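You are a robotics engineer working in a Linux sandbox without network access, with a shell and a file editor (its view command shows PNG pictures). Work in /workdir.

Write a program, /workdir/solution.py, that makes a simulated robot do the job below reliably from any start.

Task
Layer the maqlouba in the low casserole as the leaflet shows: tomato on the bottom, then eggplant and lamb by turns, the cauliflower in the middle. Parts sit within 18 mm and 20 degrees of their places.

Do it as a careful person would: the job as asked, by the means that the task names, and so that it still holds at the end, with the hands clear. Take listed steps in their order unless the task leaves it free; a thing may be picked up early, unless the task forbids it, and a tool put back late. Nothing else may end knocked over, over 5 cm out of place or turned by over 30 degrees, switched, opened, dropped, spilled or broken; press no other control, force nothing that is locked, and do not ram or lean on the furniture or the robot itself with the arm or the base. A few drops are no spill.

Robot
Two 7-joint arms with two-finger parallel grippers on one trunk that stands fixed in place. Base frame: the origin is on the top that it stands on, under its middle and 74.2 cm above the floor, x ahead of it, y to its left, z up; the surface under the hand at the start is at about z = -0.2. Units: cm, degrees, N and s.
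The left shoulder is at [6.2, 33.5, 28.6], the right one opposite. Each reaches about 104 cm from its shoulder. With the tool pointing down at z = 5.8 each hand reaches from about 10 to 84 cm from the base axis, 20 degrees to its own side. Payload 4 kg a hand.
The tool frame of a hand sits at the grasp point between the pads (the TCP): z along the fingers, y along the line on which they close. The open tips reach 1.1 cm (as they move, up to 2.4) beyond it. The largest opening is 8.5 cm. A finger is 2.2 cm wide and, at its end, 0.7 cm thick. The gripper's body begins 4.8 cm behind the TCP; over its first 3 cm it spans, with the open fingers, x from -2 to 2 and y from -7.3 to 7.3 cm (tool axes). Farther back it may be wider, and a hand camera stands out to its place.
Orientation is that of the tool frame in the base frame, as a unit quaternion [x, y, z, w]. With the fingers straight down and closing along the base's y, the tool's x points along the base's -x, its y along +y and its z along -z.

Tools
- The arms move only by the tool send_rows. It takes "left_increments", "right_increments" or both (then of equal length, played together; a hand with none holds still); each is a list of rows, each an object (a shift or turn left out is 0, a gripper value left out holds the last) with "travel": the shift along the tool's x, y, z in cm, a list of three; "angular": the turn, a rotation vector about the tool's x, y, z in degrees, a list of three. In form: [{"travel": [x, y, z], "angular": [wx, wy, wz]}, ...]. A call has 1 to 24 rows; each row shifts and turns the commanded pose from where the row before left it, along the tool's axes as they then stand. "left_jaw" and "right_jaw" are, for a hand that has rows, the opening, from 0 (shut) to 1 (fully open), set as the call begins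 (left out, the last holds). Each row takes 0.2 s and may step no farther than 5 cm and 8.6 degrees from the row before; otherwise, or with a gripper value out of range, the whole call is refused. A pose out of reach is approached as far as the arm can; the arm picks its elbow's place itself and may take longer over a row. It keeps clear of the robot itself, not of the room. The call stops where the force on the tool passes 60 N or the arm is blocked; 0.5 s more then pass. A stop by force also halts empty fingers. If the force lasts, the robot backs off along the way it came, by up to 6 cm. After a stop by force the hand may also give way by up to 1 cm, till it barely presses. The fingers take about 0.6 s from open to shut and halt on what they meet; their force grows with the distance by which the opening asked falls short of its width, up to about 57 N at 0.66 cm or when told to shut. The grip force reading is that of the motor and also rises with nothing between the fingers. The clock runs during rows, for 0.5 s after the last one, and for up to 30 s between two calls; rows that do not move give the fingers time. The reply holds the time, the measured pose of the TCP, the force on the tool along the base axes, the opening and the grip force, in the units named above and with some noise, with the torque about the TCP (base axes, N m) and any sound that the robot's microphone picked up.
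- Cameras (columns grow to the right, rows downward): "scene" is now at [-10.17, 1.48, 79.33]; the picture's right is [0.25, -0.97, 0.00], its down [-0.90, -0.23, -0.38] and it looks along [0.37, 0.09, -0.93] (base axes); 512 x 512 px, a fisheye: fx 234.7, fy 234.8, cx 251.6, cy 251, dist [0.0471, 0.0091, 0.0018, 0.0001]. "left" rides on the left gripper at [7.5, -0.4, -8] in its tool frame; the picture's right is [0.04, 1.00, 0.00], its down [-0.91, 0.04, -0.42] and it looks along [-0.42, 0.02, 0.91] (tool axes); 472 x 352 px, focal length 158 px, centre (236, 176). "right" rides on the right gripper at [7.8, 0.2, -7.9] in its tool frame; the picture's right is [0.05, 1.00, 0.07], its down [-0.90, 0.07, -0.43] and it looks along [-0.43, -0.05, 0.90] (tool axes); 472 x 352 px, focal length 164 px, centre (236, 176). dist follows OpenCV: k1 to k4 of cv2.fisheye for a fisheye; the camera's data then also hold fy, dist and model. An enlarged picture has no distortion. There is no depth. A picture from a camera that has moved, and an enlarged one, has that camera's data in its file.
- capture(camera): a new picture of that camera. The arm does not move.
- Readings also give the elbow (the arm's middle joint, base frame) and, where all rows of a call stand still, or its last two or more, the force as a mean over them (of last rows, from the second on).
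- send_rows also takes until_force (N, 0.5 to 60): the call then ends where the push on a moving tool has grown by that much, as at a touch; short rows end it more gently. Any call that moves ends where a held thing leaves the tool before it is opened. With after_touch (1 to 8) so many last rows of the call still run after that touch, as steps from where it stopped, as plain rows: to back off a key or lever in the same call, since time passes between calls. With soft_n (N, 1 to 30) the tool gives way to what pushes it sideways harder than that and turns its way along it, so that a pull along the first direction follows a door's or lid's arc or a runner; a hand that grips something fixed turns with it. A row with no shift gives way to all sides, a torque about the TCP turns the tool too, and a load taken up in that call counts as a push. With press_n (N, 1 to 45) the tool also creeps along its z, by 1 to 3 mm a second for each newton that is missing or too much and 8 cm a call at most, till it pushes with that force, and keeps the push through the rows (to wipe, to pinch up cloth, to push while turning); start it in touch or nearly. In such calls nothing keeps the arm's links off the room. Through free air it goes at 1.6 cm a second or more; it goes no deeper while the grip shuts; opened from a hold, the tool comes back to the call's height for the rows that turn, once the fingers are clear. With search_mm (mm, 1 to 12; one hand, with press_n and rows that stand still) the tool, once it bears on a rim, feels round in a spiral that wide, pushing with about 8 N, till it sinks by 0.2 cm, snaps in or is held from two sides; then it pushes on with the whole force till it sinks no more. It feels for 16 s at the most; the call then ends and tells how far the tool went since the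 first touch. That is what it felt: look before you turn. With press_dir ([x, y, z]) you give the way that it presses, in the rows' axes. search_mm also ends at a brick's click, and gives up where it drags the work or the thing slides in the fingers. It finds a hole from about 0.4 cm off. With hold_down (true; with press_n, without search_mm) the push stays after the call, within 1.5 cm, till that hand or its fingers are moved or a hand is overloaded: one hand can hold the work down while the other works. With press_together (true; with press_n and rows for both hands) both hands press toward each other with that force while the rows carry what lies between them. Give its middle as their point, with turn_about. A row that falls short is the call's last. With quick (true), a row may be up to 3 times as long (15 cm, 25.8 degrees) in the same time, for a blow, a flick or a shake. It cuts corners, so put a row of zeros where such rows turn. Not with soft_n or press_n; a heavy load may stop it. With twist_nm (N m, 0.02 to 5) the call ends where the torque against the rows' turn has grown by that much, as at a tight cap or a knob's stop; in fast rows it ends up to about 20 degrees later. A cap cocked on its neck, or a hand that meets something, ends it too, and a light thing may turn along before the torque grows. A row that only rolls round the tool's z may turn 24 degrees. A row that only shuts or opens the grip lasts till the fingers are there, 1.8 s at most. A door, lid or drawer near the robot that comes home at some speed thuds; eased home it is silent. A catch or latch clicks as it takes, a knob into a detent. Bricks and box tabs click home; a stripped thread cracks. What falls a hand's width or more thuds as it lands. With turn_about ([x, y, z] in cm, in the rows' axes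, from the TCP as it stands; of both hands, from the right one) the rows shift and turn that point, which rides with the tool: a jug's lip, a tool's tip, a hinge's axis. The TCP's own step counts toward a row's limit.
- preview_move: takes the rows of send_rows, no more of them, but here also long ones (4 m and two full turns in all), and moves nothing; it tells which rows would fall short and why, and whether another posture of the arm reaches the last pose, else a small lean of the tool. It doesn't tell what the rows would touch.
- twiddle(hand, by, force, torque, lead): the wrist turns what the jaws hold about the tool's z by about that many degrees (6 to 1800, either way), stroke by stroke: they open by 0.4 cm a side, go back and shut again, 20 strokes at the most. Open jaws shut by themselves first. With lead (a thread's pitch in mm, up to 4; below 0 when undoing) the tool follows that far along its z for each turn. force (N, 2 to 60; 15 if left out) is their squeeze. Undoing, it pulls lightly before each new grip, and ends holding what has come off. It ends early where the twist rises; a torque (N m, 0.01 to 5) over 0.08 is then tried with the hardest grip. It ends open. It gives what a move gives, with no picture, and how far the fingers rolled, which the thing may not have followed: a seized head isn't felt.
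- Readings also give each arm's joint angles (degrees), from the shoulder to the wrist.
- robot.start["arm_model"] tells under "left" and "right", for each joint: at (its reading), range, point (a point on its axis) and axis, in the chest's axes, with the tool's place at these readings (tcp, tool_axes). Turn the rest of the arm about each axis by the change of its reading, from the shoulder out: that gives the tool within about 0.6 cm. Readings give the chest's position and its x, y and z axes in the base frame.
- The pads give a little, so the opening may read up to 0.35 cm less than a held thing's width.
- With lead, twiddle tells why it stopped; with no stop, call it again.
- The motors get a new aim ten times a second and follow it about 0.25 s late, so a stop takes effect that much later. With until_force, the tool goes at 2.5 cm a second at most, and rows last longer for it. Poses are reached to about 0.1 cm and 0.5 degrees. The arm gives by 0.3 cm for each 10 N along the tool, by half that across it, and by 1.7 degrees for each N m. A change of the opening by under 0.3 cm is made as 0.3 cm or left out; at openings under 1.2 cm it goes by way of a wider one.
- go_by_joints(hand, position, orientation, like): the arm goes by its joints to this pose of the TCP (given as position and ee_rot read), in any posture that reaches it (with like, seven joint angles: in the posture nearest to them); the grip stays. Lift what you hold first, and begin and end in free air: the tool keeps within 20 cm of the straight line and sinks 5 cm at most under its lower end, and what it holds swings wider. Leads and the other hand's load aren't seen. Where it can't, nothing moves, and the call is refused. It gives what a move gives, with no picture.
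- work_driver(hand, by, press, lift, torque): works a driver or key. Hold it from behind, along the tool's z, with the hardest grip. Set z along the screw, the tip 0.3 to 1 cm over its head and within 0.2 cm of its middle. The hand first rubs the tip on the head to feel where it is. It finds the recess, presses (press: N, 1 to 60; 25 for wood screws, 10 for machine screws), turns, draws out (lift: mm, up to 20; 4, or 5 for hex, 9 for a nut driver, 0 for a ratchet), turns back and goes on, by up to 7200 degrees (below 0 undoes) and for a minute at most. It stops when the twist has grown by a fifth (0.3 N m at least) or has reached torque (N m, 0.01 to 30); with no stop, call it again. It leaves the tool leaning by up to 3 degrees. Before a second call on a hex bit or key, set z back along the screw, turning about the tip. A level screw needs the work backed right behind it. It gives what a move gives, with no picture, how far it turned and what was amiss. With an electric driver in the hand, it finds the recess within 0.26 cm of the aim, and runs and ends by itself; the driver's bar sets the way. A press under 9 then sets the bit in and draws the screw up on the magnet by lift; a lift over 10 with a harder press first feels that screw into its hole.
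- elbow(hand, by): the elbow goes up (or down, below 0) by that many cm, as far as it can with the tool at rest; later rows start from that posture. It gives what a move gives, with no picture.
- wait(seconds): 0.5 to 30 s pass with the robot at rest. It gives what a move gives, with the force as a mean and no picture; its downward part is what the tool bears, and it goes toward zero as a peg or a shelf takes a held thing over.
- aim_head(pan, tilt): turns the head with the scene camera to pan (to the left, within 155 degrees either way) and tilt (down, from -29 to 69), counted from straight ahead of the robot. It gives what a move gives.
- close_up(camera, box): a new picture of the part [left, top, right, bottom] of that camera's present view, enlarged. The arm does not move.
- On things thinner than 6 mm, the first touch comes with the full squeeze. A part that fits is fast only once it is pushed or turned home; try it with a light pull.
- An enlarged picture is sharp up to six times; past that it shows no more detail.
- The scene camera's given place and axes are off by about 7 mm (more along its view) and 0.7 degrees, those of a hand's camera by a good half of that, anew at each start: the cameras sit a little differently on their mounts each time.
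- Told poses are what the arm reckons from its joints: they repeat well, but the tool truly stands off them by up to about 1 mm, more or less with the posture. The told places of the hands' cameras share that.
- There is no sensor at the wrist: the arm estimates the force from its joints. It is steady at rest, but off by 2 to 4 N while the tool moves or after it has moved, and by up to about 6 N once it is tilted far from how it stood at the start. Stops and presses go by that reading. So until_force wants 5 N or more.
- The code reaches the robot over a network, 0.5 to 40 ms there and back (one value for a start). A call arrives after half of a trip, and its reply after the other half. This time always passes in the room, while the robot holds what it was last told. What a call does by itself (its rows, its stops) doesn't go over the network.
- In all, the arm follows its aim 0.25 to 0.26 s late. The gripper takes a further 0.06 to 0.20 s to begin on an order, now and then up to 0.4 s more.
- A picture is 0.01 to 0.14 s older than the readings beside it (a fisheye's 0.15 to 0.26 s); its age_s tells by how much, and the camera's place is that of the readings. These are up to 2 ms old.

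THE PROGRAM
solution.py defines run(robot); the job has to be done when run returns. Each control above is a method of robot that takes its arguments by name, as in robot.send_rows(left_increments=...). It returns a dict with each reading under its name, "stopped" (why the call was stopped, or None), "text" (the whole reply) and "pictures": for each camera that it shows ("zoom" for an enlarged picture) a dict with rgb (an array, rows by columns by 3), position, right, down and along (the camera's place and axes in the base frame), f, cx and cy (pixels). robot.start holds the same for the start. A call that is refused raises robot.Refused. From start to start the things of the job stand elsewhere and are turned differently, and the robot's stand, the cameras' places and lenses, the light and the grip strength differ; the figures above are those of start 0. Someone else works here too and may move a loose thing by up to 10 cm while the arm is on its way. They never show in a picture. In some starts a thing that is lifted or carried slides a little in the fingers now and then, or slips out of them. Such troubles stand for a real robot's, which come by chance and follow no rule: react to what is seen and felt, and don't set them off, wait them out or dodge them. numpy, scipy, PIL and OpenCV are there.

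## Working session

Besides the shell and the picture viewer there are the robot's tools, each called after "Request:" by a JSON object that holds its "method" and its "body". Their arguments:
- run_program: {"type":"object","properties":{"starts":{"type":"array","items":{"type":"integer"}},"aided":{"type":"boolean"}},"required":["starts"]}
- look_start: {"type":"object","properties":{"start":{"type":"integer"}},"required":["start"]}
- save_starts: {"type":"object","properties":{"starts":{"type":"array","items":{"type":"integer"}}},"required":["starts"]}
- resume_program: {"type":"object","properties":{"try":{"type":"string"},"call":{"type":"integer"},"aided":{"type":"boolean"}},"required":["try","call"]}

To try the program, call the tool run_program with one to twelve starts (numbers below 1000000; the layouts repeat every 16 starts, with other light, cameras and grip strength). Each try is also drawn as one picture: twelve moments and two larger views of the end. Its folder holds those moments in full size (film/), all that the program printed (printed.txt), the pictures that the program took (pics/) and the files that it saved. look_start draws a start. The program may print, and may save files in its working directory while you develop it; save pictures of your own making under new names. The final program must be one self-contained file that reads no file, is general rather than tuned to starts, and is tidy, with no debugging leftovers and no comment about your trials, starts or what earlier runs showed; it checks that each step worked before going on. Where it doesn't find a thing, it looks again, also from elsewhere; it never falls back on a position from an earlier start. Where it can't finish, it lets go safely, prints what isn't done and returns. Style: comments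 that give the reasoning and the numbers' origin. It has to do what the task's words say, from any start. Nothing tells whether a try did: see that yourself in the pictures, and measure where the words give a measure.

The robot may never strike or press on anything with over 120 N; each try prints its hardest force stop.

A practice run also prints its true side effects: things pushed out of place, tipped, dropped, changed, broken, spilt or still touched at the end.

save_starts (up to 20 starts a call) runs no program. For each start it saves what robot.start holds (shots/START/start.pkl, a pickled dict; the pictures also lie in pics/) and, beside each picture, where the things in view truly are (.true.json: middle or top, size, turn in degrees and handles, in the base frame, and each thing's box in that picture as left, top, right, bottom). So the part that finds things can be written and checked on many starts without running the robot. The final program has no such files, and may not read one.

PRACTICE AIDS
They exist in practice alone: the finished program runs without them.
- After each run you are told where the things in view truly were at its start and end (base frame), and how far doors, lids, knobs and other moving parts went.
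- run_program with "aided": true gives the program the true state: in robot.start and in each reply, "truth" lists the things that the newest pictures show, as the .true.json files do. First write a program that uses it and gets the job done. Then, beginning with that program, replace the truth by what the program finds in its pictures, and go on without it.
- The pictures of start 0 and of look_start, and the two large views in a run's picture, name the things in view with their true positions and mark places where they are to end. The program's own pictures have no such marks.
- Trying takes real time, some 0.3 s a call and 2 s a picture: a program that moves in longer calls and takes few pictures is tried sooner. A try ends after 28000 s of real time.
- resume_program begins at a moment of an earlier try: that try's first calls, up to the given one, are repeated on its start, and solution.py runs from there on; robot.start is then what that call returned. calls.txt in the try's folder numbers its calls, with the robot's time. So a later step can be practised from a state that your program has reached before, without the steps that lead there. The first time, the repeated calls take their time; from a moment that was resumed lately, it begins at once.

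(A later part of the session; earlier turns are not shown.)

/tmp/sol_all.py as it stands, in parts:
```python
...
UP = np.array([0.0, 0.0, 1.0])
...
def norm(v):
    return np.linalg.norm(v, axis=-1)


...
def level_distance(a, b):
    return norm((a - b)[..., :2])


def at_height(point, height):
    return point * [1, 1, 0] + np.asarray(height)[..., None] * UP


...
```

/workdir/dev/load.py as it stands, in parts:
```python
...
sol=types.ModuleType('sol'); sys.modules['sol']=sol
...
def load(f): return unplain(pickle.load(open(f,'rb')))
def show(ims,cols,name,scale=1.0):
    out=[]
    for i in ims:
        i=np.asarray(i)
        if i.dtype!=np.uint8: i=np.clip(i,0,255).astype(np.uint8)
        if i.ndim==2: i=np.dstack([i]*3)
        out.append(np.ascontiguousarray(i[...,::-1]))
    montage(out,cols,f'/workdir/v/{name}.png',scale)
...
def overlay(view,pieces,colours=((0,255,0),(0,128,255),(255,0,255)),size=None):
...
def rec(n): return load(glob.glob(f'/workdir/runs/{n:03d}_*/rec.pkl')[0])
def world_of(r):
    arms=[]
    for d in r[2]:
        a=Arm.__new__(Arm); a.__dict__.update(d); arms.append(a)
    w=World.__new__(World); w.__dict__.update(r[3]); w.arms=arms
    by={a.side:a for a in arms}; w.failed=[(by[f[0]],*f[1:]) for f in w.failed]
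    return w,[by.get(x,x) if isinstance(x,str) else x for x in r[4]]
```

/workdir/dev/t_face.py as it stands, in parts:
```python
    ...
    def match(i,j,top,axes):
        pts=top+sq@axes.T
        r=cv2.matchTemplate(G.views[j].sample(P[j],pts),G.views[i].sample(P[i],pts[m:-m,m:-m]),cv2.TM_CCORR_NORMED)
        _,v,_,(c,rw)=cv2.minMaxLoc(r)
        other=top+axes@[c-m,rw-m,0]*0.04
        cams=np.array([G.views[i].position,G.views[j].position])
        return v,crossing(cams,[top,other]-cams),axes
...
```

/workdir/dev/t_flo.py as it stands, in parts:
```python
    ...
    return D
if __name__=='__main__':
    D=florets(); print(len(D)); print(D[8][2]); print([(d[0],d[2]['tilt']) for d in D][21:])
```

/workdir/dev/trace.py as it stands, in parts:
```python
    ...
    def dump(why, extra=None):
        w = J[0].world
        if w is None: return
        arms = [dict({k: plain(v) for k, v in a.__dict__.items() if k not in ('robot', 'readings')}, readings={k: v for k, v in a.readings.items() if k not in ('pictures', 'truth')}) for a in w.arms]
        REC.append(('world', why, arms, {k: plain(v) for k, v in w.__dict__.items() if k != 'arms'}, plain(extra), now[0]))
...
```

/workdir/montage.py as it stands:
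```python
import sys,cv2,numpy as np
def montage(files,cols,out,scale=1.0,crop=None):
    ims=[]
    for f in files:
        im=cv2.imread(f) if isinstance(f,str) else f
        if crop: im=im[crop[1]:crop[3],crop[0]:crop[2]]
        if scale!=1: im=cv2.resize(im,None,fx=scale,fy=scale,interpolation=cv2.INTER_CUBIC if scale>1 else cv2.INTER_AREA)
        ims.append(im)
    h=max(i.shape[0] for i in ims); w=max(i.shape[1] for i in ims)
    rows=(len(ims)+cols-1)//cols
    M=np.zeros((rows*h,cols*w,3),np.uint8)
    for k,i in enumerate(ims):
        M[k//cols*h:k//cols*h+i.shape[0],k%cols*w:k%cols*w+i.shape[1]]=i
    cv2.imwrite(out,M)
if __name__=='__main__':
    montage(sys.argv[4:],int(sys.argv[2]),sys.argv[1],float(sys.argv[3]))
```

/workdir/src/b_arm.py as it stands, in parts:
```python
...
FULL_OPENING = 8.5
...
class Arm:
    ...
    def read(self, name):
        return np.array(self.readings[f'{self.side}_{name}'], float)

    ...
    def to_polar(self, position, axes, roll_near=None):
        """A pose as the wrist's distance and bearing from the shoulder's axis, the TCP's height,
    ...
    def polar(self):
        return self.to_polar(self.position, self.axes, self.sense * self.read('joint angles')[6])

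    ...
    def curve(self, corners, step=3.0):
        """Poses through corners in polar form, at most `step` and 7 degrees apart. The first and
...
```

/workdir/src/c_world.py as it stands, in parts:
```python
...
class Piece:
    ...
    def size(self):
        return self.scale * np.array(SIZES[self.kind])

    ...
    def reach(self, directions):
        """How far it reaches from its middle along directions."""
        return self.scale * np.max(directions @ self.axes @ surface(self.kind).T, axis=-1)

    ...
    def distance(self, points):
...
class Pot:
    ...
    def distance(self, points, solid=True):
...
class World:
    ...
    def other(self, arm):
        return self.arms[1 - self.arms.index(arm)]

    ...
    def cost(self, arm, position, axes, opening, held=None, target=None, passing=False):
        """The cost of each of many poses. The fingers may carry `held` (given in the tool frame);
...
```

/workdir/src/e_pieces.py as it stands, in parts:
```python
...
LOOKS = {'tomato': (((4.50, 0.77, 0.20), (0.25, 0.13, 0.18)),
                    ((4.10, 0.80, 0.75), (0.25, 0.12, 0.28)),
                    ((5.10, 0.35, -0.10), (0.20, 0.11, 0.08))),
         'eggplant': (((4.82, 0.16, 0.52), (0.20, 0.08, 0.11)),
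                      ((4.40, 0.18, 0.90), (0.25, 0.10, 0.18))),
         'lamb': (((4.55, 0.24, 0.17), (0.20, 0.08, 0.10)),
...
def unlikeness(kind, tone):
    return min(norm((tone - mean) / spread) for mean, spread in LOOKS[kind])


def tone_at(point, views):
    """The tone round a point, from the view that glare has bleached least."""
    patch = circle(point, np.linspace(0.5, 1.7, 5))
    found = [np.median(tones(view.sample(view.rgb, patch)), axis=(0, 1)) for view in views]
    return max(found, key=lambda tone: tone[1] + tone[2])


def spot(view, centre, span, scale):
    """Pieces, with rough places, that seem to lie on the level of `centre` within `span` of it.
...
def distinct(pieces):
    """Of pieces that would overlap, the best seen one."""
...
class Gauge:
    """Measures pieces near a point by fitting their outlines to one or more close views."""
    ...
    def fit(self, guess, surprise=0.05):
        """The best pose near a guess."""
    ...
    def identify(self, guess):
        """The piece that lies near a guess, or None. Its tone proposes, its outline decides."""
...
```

```bash
cd /workdir && grep -B3 -A12 "^4[0-9][0-9]s inspect" runs/038_start12/log.txt | tail -42 | cut -c1-170; python - <<'E'
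import re,glob
import collections
rows=[]
for d in sorted(glob.glob('/workdir/runs/0[12]*'))+sorted(glob.glob('/workdir/runs/03*')):
    try: L=open(d+'/log.txt').read().split('\n')
    except: continue
    kind=None
    for l in L:
        if ' inspect' in l and '->' in l: kind=l.split('->')[1].split()[0]
        m=re.match(r'  grasp c\S+ w([\d.]+)',l)
        if m: w=float(m[1])
        m=re.match(r'  jaws ([\d.]+) -> ([\d.]+) F([\d.]+)',l)
        if m and kind=='toma': rows.append((d[14:],w,*map(float,m.groups())))
b=collections.defaultdict(list)
for r in rows: b[round(r[1]-r[2],1)].append(r)
import numpy as np
for k in sorted(b):
    v=b[k]; print(k,len(v),'F med',np.median([r[4] for r in v]),'short',np.round(np.percentile([r[3]-r[2] for r in v],[5,50,95]),2),'kicks',[(r[0],r[2],r[3],r[4]) for r in v if r[4]>5 or r[3]<r[2]-.2][:4])
E
```

```text
  review 2 t0.2/83 t0.2/78 t0.2/85 t0.2/83 t0.3/82 t0.2/76  | toma [25.38  2.73  0.97] t0 s0.76 err [-0.02  0.03  0.07] T0
   in inspect look left 42
Trying again: the hand can't look at a place.
449s inspect right toma [ 23.42 -37.38   1.93] 2 -> toma [ 23.25 -37.13   1.74] t0 s0.71 err [ 0.05 -0.03  0.14] T0
  grasp c0.60 w5.4 o7.2 lean22 dir-100 held[0.39 0.   1.9 ] j[-1. 33.  1.]
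  near [-0.05  0.04  0.  ] s0.74
  jaws 5.30 -> 5.35 F0.8 [1.  1.1 0.4]
  hand d[-0.02  0.11  0.02] r[ 0. -3. -0.] toma [ 23.2  -37.24  11.82] t3 s0.13 err [ 0.1  -0.04 10.22] T0 w-0.10 F0.0
   in  lay_down right 46
Trying again: the tomato isn't in the fingers.
470s inspect right toma [ 23.25 -37.13   1.93] 2 -> toma [ 23.15 -37.23   1.73] t0 s0.73 err [ 0.05 -0.03  0.13] T0
  grasp c0.61 w5.4 o7.2 lean22 dir-100 held[ 0.39 -0.    1.9 ] j[-2. 33.  1.]
  near [-0.02  0.04  0.  ] s0.77
  jaws 5.30 -> 5.35 F0.9 [1.  0.3 0.9]
  hand d[-0.02  0.14 -0.04] r[ 0. -2. -0.] toma [ 23.12 -37.37  11.87] t2 s0.11 err [ 0.12 -0.07 10.27] T0 w-0.10 F0.1
   in  lay_down right 50
Trying again: the tomato isn't in the fingers.
491s inspect right toma [ 23.15 -37.23   1.93] 2 -> toma [ 23.07 -37.39   1.72] t0 s0.71 err [ 0.07 -0.09  0.12] T0
  grasp c0.61 w5.4 o7.2 lean22 dir-100 held[ 0.39 -0.    1.9 ] j[-2. 33.  1.]
  near [-0.06  0.06  0.  ] s0.74
  jaws 5.30 -> 5.35 F0.9 [0.8 0.  0.1]
  jaws 5.27 -> 5.28 F0.8 [0.7 0.  0.3]
  jaws 5.24 -> 5.11 F0.6 [ 0.6 -0.1  0.1]
  jaws 5.21 -> 5.23 F0.7 [0.5 0.1 0.6]
  jaws 5.18 -> 5.09 F0.9 [ 0.5 -0.1  0.4]
  jaws 5.15 -> 5.09 F0.5 [0.6 0.  0.9]
  jaws 5.12 -> 5.09 F0.8 [0.5 0.  0.8]
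  hand d[-0.09  0.12 -0.05] r[-0.  1.  0.] toma [ 22.99 -37.49  11.91] t1 s0.70 err [0.09 0.01 0.21] T0 w-0.34 F1.1
  release c1.82 [36.83  4.41  2.72] lean23 j[-56.  26.  64.]
  hand d[-0.25 -0.25  0.15] r[-0.  0.  0.] toma [37.57  4.26 11.88] t0 s0.69 err [-0.13  0.06  0.28] T1 w-0.34 F1.2
-3.1 2 F med 0.05 short [0.03 0.03 0.03] kicks []
0.1 28 F med 0.8 short [-0.    0.05  0.05] kicks []
0.2 29 F med 0.8 short [-0.1   0.01  0.05] kicks []
0.3 2 F med 1.05 short [-0.03  0.01  0.05] kicks []
0.5 57 F med 2.6 short [-0.15  0.02  0.18] kicks [('025_start11', 4.58, 4.73, 5.2), ('025_start11', 4.58, 4.73, 5.7), ('025_start11', 4.58, 4.76, 5.5), ('025_start11', 4.58, 4.76, 6.0)]
0.6 79 F med 3.6 short [-0.27  0.05  0.26] kicks [('015_start3', 4.82, 4.32, 25.6), ('015_start3', 4.82, 4.41, 31.1), ('022_start1', 4.82, 4.61, 4.3), ('022_start1', 4.82, 4.61, 4.0)]
0.7 7 F med 2.6 short [-0.02  0.07  0.1 ] kicks [('021_start3', 4.77, 4.73, 5.6)]
1.1 1 F med 6.6 short [0.06 0.06 0.06] kicks [('021_start3', 4.41, 4.47, 6.6)]
1.2 2 F med 6.0 short [0.02 0.06 0.1 ] kicks [('021_start3', 4.27, 4.29, 7.8)]
1.3 1 F med 8.3 short [0.14 0.14 0.14] kicks [('021_start3', 4.21, 4.35, 8.3)]
```

```bash
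cd /workdir && cat > dev/why.py <<'E'
from load import *
import sol
def terms(w,arm,position,axes,opening=FULL_OPENING,held=None,target=None,passing=True):
    """every tightness term with value >0.5 for each pose"""
    out=[]
    for p,a in zip(position,axes):
        log=[]; old=sol.tightness
        def t(v,l,am):
            r=old(v,l,am)
            if np.size(r) and np.max(r)>.5: log.append(f'({l:.3g},{am:.3g})={float(np.ravel(v)[0]):.1f}:{float(np.max(r)):.0f}')
            return r
        sol.tightness=t
        c=w.cost(arm,p[None],a[None],opening,held,target,passing)[0]; sol.tightness=old
        out.append((c,log))
    return out
E
cd dev && python - <<'E'
from why import *
for d,idx in (('12',(86,)),('14',(41,44)),('15',(41,))):
    R=load(f'/workdir/runs/038_start{d}/rec.pkl')
    for i in idx:
        w,args=world_of(R[i]); arm,pos,axes=args
        s,g=arm.polar(),arm.to_polar(pos,axes)
        print(d,R[i][1],arm.side,arm.position,'->',pos,'polar',s,g,'other',w.other(arm).position,'free',np.array(w.free),w.leaflet.foot)
        P=arm.curve([s,g]); T=terms(w,arm,*map(np.array,zip(*P)))
        for k in list(range(0,len(P),3))+[len(P)-1]: print('   ',P[k][0],round(T[k][0],1),*T[k][1])
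E
```

```text
12 route: no path is free left [ 6. 14. 24.] -> [35.54 38.21 24.  ] polar [ 19. -90.  24.   0.  -0.   0.] [30. 10. 24.  0. -0.  0.] other [34.2   5.72 13.73] free [-46.    45.92] [49.93  1.54 -0.21]
    [ 6.64 13.8  24.  ] 0.0
    [12.63 13.05 24.  ] 0.0
    [20.03 14.63 24.  ] 435.7 (1.5,4.5)=-1.8:436
    [26.86 18.94 24.  ] 717.4 (1.5,4.5)=-3.5:717
    [31.94 25.26 24.  ] 0.1
    [34.86 32.83 24.  ] 0.0
    [35.53 37.94 24.  ] 0.0
    [35.54 38.21 24.  ] 0.0
14 route: no path is free left [ 17.76 -20.31  11.68] -> [ 16.62 -36.69  12.15] polar [ 46.6  -76.99  11.68  -0.99 -14.97  26.2 ] [ 71.38 -78.19  12.15  -7.16   1.84  68.12] other [ 35.53 -27.79  24.  ] free [-50.58  37.31] [55.5   7.79 -0.06]
    [ 17.73 -20.94  11.7 ] 118.1 (1.5,4.5)=1.2:118
    [ 17.43 -26.36  11.85] 276.0 (1.5,4.5)=-0.5:276
    [ 16.98 -32.57  12.03] 319.7 (1.5,4.5)=-0.9:320
    [ 16.64 -36.49  12.14] 191.7 (72.5,67)=72.5:1 (1.5,4.5)=0.4:191
    [ 16.62 -36.69  12.15] 299.0 (72.5,67)=72.8:111 (1.5,4.5)=0.4:188
14 route: no path is free left [ 18.76 -28.27  12.15] -> [23.84 39.5  24.  ] polar [ 47.14 -77.16  12.15  -2.27 -29.91  -4.33] [19. 20. 24.  0. -0.  0.] other [ 35.53 -27.79  24.  ] free [-50.58  37.31] [55.5   7.79 -0.06]
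    [ 19.46 -27.8   12.24] 0.9 (1.5,4.5)=1.7:1
    [ 25.21 -23.33  13.01] 485.5 (1.5,4.5)=-2.1:485
    [ 31.04 -17.29  13.94] 857.6 (1.5,4.5)=-4.3:858
    [ 35.81 -10.39  14.91] 0.8 (1.5,4.5)=1.8:1
    [39.33 -2.78 15.94] 0.0
    [41.36  5.35 17.03] 0.0
    [41.71 13.7  18.2 ] 0.0
    [40.18 21.9  19.46] 0.0
    [36.64 29.43 20.83] 0.0
    [31.1  35.6  22.33] 0.0
    [24.89 39.15 23.77] 0.0
    [23.84 39.5  24.  ] 0.0
    [23.84 39.5  24.  ] 0.0
15 route: no path is free left [ 6.   14.01 24.  ] -> [29.64 37.18 24.  ] polar [ 19. -90.  24.   0.  -0.   0.] [24. 10. 24.  0. -0.  0.] other [31.69  7.15 13.74] free [-45.79  44.28] [52.73  0.33  0.13]
    [ 6.63 13.93 24.  ] 0.0
    [12.23 14.1  24.  ] 0.0
    [18.58 16.38 24.  ] 397.5 (1.5,4.5)=-1.5:397
    [24.07 20.81 24.  ] 197.6 (1.5,4.5)=0.3:198
    [27.95 27.06 24.  ] 0.0
    [29.64 34.54 24.  ] 0.0
    [29.64 37.18 24.  ] 0.0
    [29.64 37.18 24.  ] 0.0
```

```bash
cd /workdir && python dev/sum.py 38 15 60 | tail -17; cd dev && python - <<'E'
from load import *
R=load('/workdir/runs/038_start15/rec.pkl'); ims=[]
for i,r in enumerate(R):
    if r[0]=='inspect':
        views,g,res,pot=r[1]
        if (res is None and g.kind=='tomato') or (res and res.kind!=g.kind and len(ims)<5):
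            print(i,g.centre,res and res.kind,[v.position for v in views]); ims+=[overlay(v,[res],size=330) for v in views]
    if r[0]=='near' and i<5:
        v,p,s=r[1]; print(i,p.centre,s.centre,s.score); near=overlay(v[0],[p,s],size=330)
show(ims+[near],3,'a')
E
```

```text
627s in search look right 63
627s ~no more tomato was in sight.
627s review 2 MISSING
627s review 3 MISSING
737s inspect left caul [47.49 1.54 1.88] 2 -> None
756s inspect right lamb [-3.35 5.25 1.88] 2 -> None
763s inspect right lamb [-0.12 3.68 1.88] 2 -> None
773s inspect right lamb [47.48 6.97 1.88] 2 -> None
773s ~no more tomato was in sight.
773s review 2 MISSING
773s review 3 MISSING
1048s in arm_for>use>rest>travel route left 112
1048s ~no path is free.
1090s hand d[ 0.33 -0.08 0.04] r[-0. -0. -0.] lamb [30.4 21.58 12.13] t0 s0.10 err [-0.4 -0.02 9.53] T0 w-0.18 F0.1
1090s in lay_down right 116
1090s ~the lamb isn't in the fingers.
37 lines; ez [-0.08  1.55]   review 2 t0.2/59 t0.3/37 t0.2/26 t0.3/34 t0.2/29 t0.3/28 e0.2/72 e0.2/74 e0.2/67 l0.2/54 l0.3/45 l0.3/59 c0.3/59 t0.2/23  
3 [  6.41 -14.4    0.32] [  6.58 -14.3    0.32] 0.04202949794616268
23 [  6.41 -14.4    0.32] None [array([ 3.11, -9.02, 21.56]), array([  9.11, -19.57,  21.57]), array([ 19.49, -14.45,  21.59])]
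45 [ 16.42 -33.84   0.55] cauliflower [array([ 19.73, -25.34,  21.73]), array([ 14.1 , -20.69,  21.65])]
```

View /workdir/v/a.png

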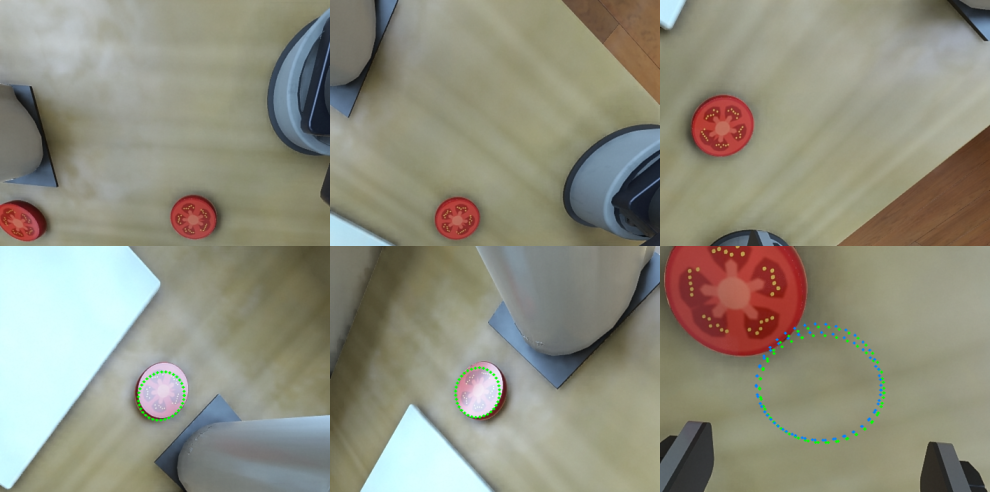

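```bash
cd /workdir/dev && cat > t_kind.py <<'E'
from load import *
import time,multiprocessing as mp
cv2.setNumThreads(1)
def one(f):
    out=[]
    try: R=load(f)
    except Exception as e: return out
    for i,r in enumerate(R):
        if r[0]!='inspect': continue
        views,g,res,pot=r[1]; tr=[t for t in r[2] if t['name'].split()[0] in LOOKS]
        point=at_height(g.centre,pot.table+2)
        spots=[p for v in views for p in spot(v,point,6,pot.scale) if level_distance(p.centre,point)<3.2]
        if len(spots)<2: continue
        guess=replace(spots[0],centre=np.mean([p.centre for p in spots],axis=0))
        t=min(tr,key=lambda t:level_distance(np.array(t['centre']),guess.centre),default=None)
        true=t['name'].split()[0] if t and level_distance(np.array(t['centre']),guess.centre)<2.5 else 'junk'
        G=Gauge(views,point); tone=tone_at(guess.centre,views); d={}
        for k in LOOKS:
            if unlikeness(k,tone)<8 or k==true:
                p=G.fit(replace(guess,kind=k)); d[k]=(p.score,unlikeness(k,tone),unlikeness(k,p.tone),p.centre[2]-p.reach(-UP)-pot.table)
        out.append((f.split('/')[-2],i,true,d,tone))
    return out
if __name__=='__main__':
    fs=sorted(glob.glob('/workdir/runs/02[25]_*/rec.pkl')+glob.glob('/workdir/runs/038_*/rec.pkl'))
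    with mp.Pool(2) as p: res=sum(p.map(one,fs,1),[])
    pickle.dump(res,open('kind.pkl','wb'))
E
time OMP_NUM_THREADS=1 OPENBLAS_NUM_THREADS=1 timeout 570 python t_kind.py
```

```text
real	4m41.298s
user	8m42.495s
sys	0m2.152s
```

```bash
cd /workdir/dev && python - <<'E'
from load import *
import collections
res=pickle.load(open('kind.pkl','rb')); print(len(res))
for true in list(LOOKS)+['junk']:
    rs=[r for r in res if r[2]==true]
    for k in LOOKS:
        a=np.array([r[3][k] for r in rs if k in r[3]])
        if len(a): print(true[:4],len(rs),'as',k[:4],len(a),'score',np.percentile(a[:,0],[0,5,50,95,100]),'unl',np.percentile(a[:,2],[0,5,50,95,100]),'z',np.percentile(a[:,3],[0,50,100]))
for w in (0.02,0.04,0.06,0.1):
    m=[]
    for r in res:
        if r[2]=='junk': continue
        v={k:d[0]-w*d[2] for k,d in r[3].items()}
        o=[x for k,x in v.items() if k!=r[2]]
        if o: m.append((round(float(v[r[2]]-max(o)),2),r[2][:4],r[0],r[1]))
    print(w,sorted(m)[:6])
for r in res:
    if r[2]=='junk' or r[3][r[2]][2]>3.5: print(r[:3],{k[:4]:np.array(v) for k,v in r[3].items()},r[4])
E
```

```text
367
toma 185 as toma 185 score [0.57 0.66 0.76 0.83 0.87] unl [0.15 0.64 1.41 2.62 3.35] z [-0.25  1.04  1.36]
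toma 185 as eggp 128 score [0.22 0.31 0.45 0.56 0.57] unl [5.34 5.7  7.16 8.07 8.24] z [-0.55  0.72  1.03]
toma 185 as lamb 96 score [0.26 0.3  0.38 0.47 0.49] unl [3.6  4.27 7.32 8.23 8.59] z [-1.95  0.43  1.85]
toma 185 as caul 4 score [0.45 0.46 0.47 0.49 0.49] unl [2.63 2.66 3.2  3.68 3.69] z [0.63 0.79 1.42]
eggp 70 as toma 70 score [0.37 0.41 0.54 0.63 0.68] unl [4.33 4.62 5.1  5.94 6.6 ] z [0.1  0.92 1.65]
eggp 70 as eggp 70 score [0.6  0.67 0.76 0.82 0.91] unl [0.21 0.4  1.33 2.17 2.56] z [-0.18  0.57  1.33]
eggp 70 as lamb 65 score [0.29 0.31 0.34 0.4  0.43] unl [2.65 2.87 4.35 5.92 7.21] z [-1.47  0.55  2.34]
eggp 70 as caul 46 score [0.23 0.27 0.33 0.37 0.41] unl [5.06 5.49 7.1  7.71 7.94] z [-1.52  0.76  2.42]
lamb 74 as toma 74 score [0.08 0.13 0.22 0.28 0.3 ] unl [3.14 3.29 4.02 4.98 5.13] z [-0.81  0.59  2.99]
lamb 74 as eggp 74 score [0.05 0.11 0.2  0.26 0.29] unl [2.07 2.28 3.57 4.51 4.56] z [-1.56  0.15  1.91]
lamb 74 as lamb 74 score [0.42 0.48 0.58 0.64 0.65] unl [0.39 0.65 1.42 2.9  3.53] z [-0.43 -0.08  1.28]
lamb 74 as caul 73 score [0.28 0.29 0.34 0.39 0.4 ] unl [3.83 4.65 5.97 7.66 8.06] z [-1.58  0.3   2.1 ]
caul 33 as toma 33 score [0.14 0.15 0.19 0.25 0.28] unl [2.97 3.54 4.71 5.17 6.46] z [-0.63  0.35  1.64]
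caul 33 as eggp 33 score [0.09 0.1  0.17 0.21 0.24] unl [2.8  2.97 4.26 5.21 5.63] z [-1.21 -0.24  1.24]
caul 33 as lamb 33 score [0.21 0.27 0.31 0.36 0.42] unl [2.16 2.86 3.95 4.48 4.68] z [-2.61 -1.22  0.42]
caul 33 as caul 33 score [0.35 0.39 0.51 0.6  0.62] unl [0.37 0.42 0.93 1.62 2.74] z [-0.37 -0.06  1.23]
junk 5 as toma 5 score [0.1  0.1  0.12 0.14 0.15] unl [3.43 3.43 4.64 4.66 4.66] z [-2.66 -0.9  -0.01]
junk 5 as eggp 5 score [0.09 0.09 0.1  0.12 0.12] unl [3.47 3.47 3.91 3.99 4.02] z [-2.96 -0.36  2.39]
junk 5 as lamb 5 score [0.13 0.13 0.15 0.19 0.2 ] unl [1.84 1.88 2.08 2.8  2.8 ] z [-1.99 -0.71  0.62]
junk 5 as caul 5 score [0.19 0.19 0.2  0.22 0.22] unl [2.2  2.2  2.43 2.49 2.5 ] z [-1.96  0.16  0.29]
0.02 [(0.11, 'caul', '025_start12', 82), (0.11, 'caul', '025_start12', 83), (0.14, 'caul', '025_start12', 85), (0.15, 'lamb', '025_start29', 94), (0.17, 'caul', '025_start12', 80), (0.17, 'caul', '025_start12', 81)]
0.04 [(0.18, 'caul', '025_start12', 82), (0.18, 'caul', '025_start12', 83), (0.19, 'caul', '025_start12', 85), (0.2, 'caul', '038_start8', 47), (0.21, 'caul', '025_start11', 80), (0.21, 'caul', '025_start15', 84)]
0.06 [(0.23, 'caul', '025_start11', 80), (0.23, 'caul', '038_start8', 47), (0.24, 'caul', '025_start12', 82), (0.24, 'caul', '025_start12', 83), (0.25, 'caul', '025_start12', 85), (0.25, 'caul', '025_start15', 84)]
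0.1 [(0.23, 'toma', '038_start15', 45), (0.23, 'toma', '038_start15', 54), (0.26, 'caul', '025_start11', 80), (0.27, 'lamb', '025_start3', 64), (0.28, 'lamb', '038_start3', 74), (0.29, 'lamb', '038_start3', 63)]
('025_start15', 94, 'junk') {'toma': array([ 0.15,  4.5 ,  4.65, -0.9 ]), 'eggp': array([0.12, 4.02, 4.02, 2.39]), 'lamb': array([0.2 , 2.04, 2.03, 0.62]), 'caul': array([ 0.22,  2.2 ,  2.47, -1.28])} [4.86 0.   0.14]
('025_start7', 54, 'junk') {'toma': array([ 0.12,  4.74,  4.66, -0.16]), 'eggp': array([ 0.09,  3.43,  3.49, -0.36]), 'lamb': array([ 0.14,  2.9 ,  2.78, -0.71]), 'caul': array([0.19, 2.2 , 2.2 , 0.25])} [4.98 0.03 0.2 ]
('025_start7', 55, 'junk') {'toma': array([ 0.13,  3.56,  3.43, -1.47]), 'eggp': array([ 0.11,  3.88,  3.91, -1.81]), 'lamb': array([ 0.15,  1.91,  1.84, -1.99]), 'caul': array([ 0.2 ,  2.44,  2.5 , -1.96])} [4.95 0.1  0.11]
('025_start7', 70, 'junk') {'toma': array([ 0.12,  4.66,  4.64, -0.01]), 'eggp': array([ 0.1 ,  3.44,  3.47, -0.35]), 'lamb': array([ 0.13,  2.8 ,  2.8 , -0.46]), 'caul': array([0.2 , 2.21, 2.21, 0.16])} [4.98 0.04 0.19]
('025_start7', 72, 'junk') {'toma': array([ 0.1 ,  3.53,  3.46, -2.66]), 'eggp': array([ 0.1 ,  3.92,  3.91, -2.96]), 'lamb': array([ 0.16,  2.18,  2.08, -1.34]), 'caul': array([0.19, 2.27, 2.43, 0.29])} [5.01 0.1  0.11]
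('038_start3', 74, 'lamb') {'toma': array([0.15, 3.82, 3.79, 2.8 ]), 'eggp': array([ 0.22,  2.64,  2.63, -0.27]), 'lamb': array([0.59, 3.6 , 3.53, 1.12])} [4.48 0.33 0.51]
```

```bash
cd /workdir && grep -E "^stock|inspect" runs/038_start3/log.txt | cut -c1-420 | sed 's/Leaflet.*\] //' | sed -n '2p;10,30p' | cut -c1-330; echo;  grep -E "^stock|inspect|Trying" runs/038_start8/log.txt | sed 's/Leaflet.*\] //' | sed -n '2p;7,15p' | cut -c1-330
```

```text
stock t(30,-31)73 t(38,-25)72 t(16,-18)72 t(35,-39)71 t(48,-29)71 t(24,-53)69 t(45,-41)69 e(41,29)68 e(18,19)68 e(27,32)66 c(30,13)45 e(36,18)42 l(29,23)39 e(47,31)31 c(21,-8)27 e(28,-16)24 e(21,-0)22 l(19,-31)22 e(45,17)22 c(23,9)20 c(2,-4)20
454s inspect right eggp [18.18 19.12  1.25] 2 -> eggp [18.27 19.85  1.12] t0 s0.79 ledge err [-0.03  0.05  0.02] T0
498s inspect left eggp [40.8  29.43  1.25] 2 -> eggp [40.47 30.13  1.25] t0 s0.78 ledge err [0.07 0.03 0.15] T0
552s inspect right eggp [ 45.49 -17.8    1.25] 3 -> None
566s inspect right eggp [26.6  31.82  1.25] 2 -> eggp [26.43 33.   -0.16] t0 s0.71 ledge err [ 0.03  0.   -0.06] T0
625s inspect left lamb [47.8  30.72  0.86] 2 -> lamb [47.79 30.79  0.74] t0 s0.47 ledge err [-0.01  0.09  0.04] T0
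670s inspect left lamb [36.1  18.67  2.44] 2 -> lamb [35.68 17.95  2.07] t0 s0.65 ledge err [-0.02 -0.05  0.17] T0
720s inspect left lamb [35.68 17.95  1.25] 2 -> lamb [35.31 15.94  2.04] t0 s0.59 ledge err [0.01 0.04 0.14] T0
769s inspect left lamb [29.19 22.95  1.95] 2 -> lamb [29.2  22.98  1.89] t0 s0.63 ledge err [-0.    0.08 -0.01] T0
stock c(30,13)46 c(21,-7)25 e(21,0)24 e(28,-16)23 e(45,16)23 l(53,-6)23 l(53,-3)20 c(1,-4)20
880s inspect left caul [29.32 13.8   1.25] 2 -> caul [29.5  13.58  2.12] t0 s0.58 ledge err [0.   0.08 0.12] T0
cpu {'__init__': 3, 'take_stock': 2, 'calibrate': 4, 'refine': 13, 'inspect': 21, 'plan_release': 5, 'plan_grasp': 5, 'find_in_hand': 2, 'recognise': 16} 63 real 702

stock t(39,-32)74 t(51,-33)72 e(16,15)72 t(44,-39)72 e(40,33)71 t(14,-19)71 e(44,24)70 t(17,-41)69 t(37,-53)69 t(49,-46)67 l(17,23)45 c(25,15)43 l(30,33)40 l(51,20)30 l(-2,-45)28 l(49,0)23 l(3,-48)22 l(21,-2)21 l(21,3)20
308s inspect right toma [ 37.18 -53.28   1.65] 2 -> toma [ 37.78 -53.61   0.23] t0 s0.64 ledge err [-0.02 -0.01  0.13] T0
Trying again: the tomato isn't in the fingers.
356s inspect right toma [ 39.28 -32.13   1.65] 2 -> toma [ 39.1  -31.88   1.32] t0 s0.77 err [ 0.   -0.08  0.02] T0
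402s inspect right toma [ 16.82 -40.83   1.65] 2 -> toma [ 16.83 -40.86   0.24] t0 s0.77 err [ 0.03 -0.06  0.14] T0
Trying again: the tomato isn't in the fingers.
454s inspect right lamb [17.19 22.79  1.65] 2 -> lamb [17.01 22.84  1.25] t0 s0.52 ledge err [0.01 0.04 0.05] T3
460s inspect right caul [24.71 14.83  1.65] 2 -> caul [23.88 15.16  2.44] t0 s0.44 ledge err [-0.12  0.06  0.04] T0
471s inspect right lamb [29.89 32.9   1.65] 2 -> lamb [29.67 33.21  1.17] t0 s0.57 ledge err [-0.03  0.01  0.07] T0
stock e(16,15)72 e(40,33)71 e(44,24)69 t(28,-37)69 t(37,-53)66 l(17,23)45 c(25,15)44 l(30,33)41 l(50,21)30 l(2,-48)23 l(48,-6)22 l(21,-2)21
```

```bash
cd /workdir; ls -lt src | head -4; ls -d runs/* | tail -2; grep -E "^stock|inspect|Trying|hand d" runs/038_start8/log.txt | sed 's/Leaflet.*\] //' | sed -n '15,38p' | cut -c1-190; cd dev; python - <<'E'
from load import *
R=load('/workdir/runs/038_start3/rec.pkl')
for i in (71,73):
    w,a=world_of(R[i]); print(i,[(p.kind[0],p.centre.round().tolist()[:2],round(float(p.score),2),p.measured) for p in w.outside if p.score>.3])
E
```

```text
total 112
-rw-r--r-- 1 agent agent 10414 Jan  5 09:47 b_arm.py
-rw-r--r-- 1 agent agent 18219 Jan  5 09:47 c_world.py
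-rw-r--r-- 1 agent agent 20978 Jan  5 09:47 g_job.py
runs/038_start7
runs/038_start8
308s inspect right toma [ 37.18 -53.28   1.65] 2 -> toma [ 37.78 -53.61   0.23] t0 s0.64 ledge err [-0.02 -0.01  0.13] T0
  hand d[ 0.13 -0.08  0.01] r[ 0. -0. -0.] toma [ 37.68 -53.51  11.65] t0 s0.71 ledge err [-0.02  0.09  0.15] T0 w-0.12 F0.2
  hand d[ 0.43 -0.02  0.04] r[-0. -1.  0.] toma [ 35.38 -10.23  11.5 ] t1 s0.08 ledge err [-0.72 -6.43 10.9 ] T0 w-0.17 F0.1
Trying again: the tomato isn't in the fingers.
356s inspect right toma [ 39.28 -32.13   1.65] 2 -> toma [ 39.1  -31.88   1.32] t0 s0.77 err [ 0.   -0.08  0.02] T0
  hand d[-0.2 -0.   0. ] r[0. 1. 0.] toma [ 38.97 -32.03  11.91] t1 s0.71 err [-0.03 -0.13  0.11] T0 w-0.12 F0.6
  hand d[ 0.12 -0.09  0.02] r[-0. -1.  0.] toma [42.35 -0.74 11.9 ] t1 s0.66 err [0.05 0.06 0.2 ] T1 w-0.12 F1.1
402s inspect right toma [ 16.82 -40.83   1.65] 2 -> toma [ 16.83 -40.86   0.24] t0 s0.77 err [ 0.03 -0.06  0.14] T0
  hand d[ 0.12  0.14 -0.02] r[-0. -0.  0.] toma [ 16.86 -41.04  11.59] t0 s0.71 err [ 0.06 -0.04  0.19] T0 w-0.12 F1.3
  hand d[-0.35 -0.08 -0.08] r[-0. -1.  0.] toma [ 35.22 -10.89  11.83] t1 s0.17 err [ 5.62 -4.19 11.23] T0 w-0.17 F0.0
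Trying again: the tomato isn't in the fingers.
454s inspect right lamb [17.19 22.79  1.65] 2 -> lamb [17.01 22.84  1.25] t0 s0.52 ledge err [0.01 0.04 0.05] T3
460s inspect right caul [24.71 14.83  1.65] 2 -> caul [23.88 15.16  2.44] t0 s0.44 ledge err [-0.12  0.06  0.04] T0
471s inspect right lamb [29.89 32.9   1.65] 2 -> lamb [29.67 33.21  1.17] t0 s0.57 ledge err [-0.03  0.01  0.07] T0
stock e(16,15)72 e(40,33)71 e(44,24)69 t(28,-37)69 t(37,-53)66 l(17,23)45 c(25,15)44 l(30,33)41 l(50,21)30 l(2,-48)23 l(48,-6)22 l(21,-2)21
Trying again: no more tomato was in sight.
526s inspect right toma [ 37.06 -53.07   1.65] 2 -> toma [ 37.84 -53.56   0.24] t0 s0.66 ledge err [-0.06 -0.06  0.14] T0
  hand d[ 0.1  -0.12 -0.15] r[ 0.  0. -0.] toma [ 37.7  -53.45  11.82] t0 s0.66 ledge err [-0.    0.05  0.22] T0 w-0.12 F0.6
  hand d[0.11 0.09 0.07] r[-0.  2.  0.] toma [ 35.43 -10.56  11.72] t2 s0.56 ledge err [0.03 0.14 0.32] T0 w-0.12 F0.3
573s inspect right toma [ 27.62 -36.92   1.65] 2 -> toma [ 27.73 -36.91   0.92] t16 s0.70 ledge err [-0.07 -0.01  0.12] T16
  hand d[ 0.02  0.07 -0.1 ] r[ 0. -1. -0.] toma [ 26.68 -37.11  11.69] t16 s0.72 ledge err [ 0.08 -0.01  0.19] T16 w-0.12 F0.6
  hand d[-0.07 -0.16  0.04] r[ 0.  1. -0.] toma [36.74  3.3  11.71] t1 s0.62 ledge err [ 0.14 -0.2   0.21] T0 w-0.12 F0.7
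616s inspect right eggp [15.52 14.92  1.65] 2 -> eggp [15.39 15.07  0.37] t0 s0.67 ledge err [-0.01  0.07  0.07] T0
  hand d[ 0.08 -0.01 -0.1 ] r[-0.  1. -0.] eggp [15.46 15.1  12.25] t1 s0.79 ledge err [0.16 0.1  0.25] T0 w-0.10 F3.0
71 [('l', [29.0, 23.0], 0.57, True), ('l', [29.0, 27.0], 0.39, True), ('c', [30.0, 13.0], 0.45, False)]
73 [('l', [29.0, 23.0], 0.57, True), ('l', [29.0, 27.0], 0.39, True), ('c', [30.0, 13.0], 0.45, False), ('l', [36.0, 18.0], 1.0, False)]
```

```bash
cd /workdir/dev; python - <<'E'
from load import *
R=load('/workdir/runs/038_start3/rec.pkl'); ims=[]
for i,r in enumerate(R):
    if r[0]=='inspect' and r[1][1].kind=='lamb':
        views,g,res,pot=r[1]; point=at_height(g.centre,pot.table+2)
        spots=[p for v in views for p in spot(v,point,11,pot.scale) if pot.distance(p.centre)>0]; G=Gauge(views,point); F=[]
        for piece in distinct(spots):
            same=[e.centre for e in spots if norm(e.centre-piece.centre)<3.2]
            if len(same)>1:
                f=G.identify(replace(piece,centre=np.mean(same,axis=0))); F.append(f)
                print(i,piece.kind,piece.centre,round(piece.score,2),'->',f and (f.kind,f.centre,round(f.score,2),round(unlikeness(f.kind,f.tone),1),round(f.tilt)))
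        ims+=[overlay(v,F,size=250) for v in views]
show(ims,4,'a')
E
```

```text
63 lamb [48.03 30.8   1.25] 0.42 -> ('lamb', array([47.79, 30.79,  0.74]), np.float64(0.47), np.float64(2.6), 0)
69 eggplant [35.88 17.54  1.25] 0.39 -> ('lamb', array([35.68, 17.95,  2.07]), np.float64(0.65), np.float64(3.0), 0)
69 eggplant [29.13 22.79  1.25] 0.35 -> ('lamb', array([29.19, 22.95,  1.95]), np.float64(0.57), np.float64(2.7), 0)
69 lamb [29.43 26.24  1.25] 0.27 -> ('lamb', array([29.46, 23.22,  2.02]), np.float64(0.47), np.float64(2.7), 82)
74 cauliflower [29.16 13.68  1.25] 0.47 -> ('cauliflower', array([29.5 , 13.57,  2.13]), np.float64(0.57), np.float64(1.5), 0)
74 eggplant [35.31 16.98  1.25] 0.4 -> ('lamb', array([35.31, 15.94,  2.04]), np.float64(0.59), np.float64(3.5), 0)
80 eggplant [29.12 23.47  1.25] 0.45 -> ('lamb', array([29.2 , 22.98,  1.89]), np.float64(0.63), np.float64(2.9), 0)
80 cauliflower [29.27 13.72  1.25] 0.27 -> ('lamb', array([29.53, 13.6 ,  1.14]), np.float64(0.33), np.float64(2.6), 90)
```

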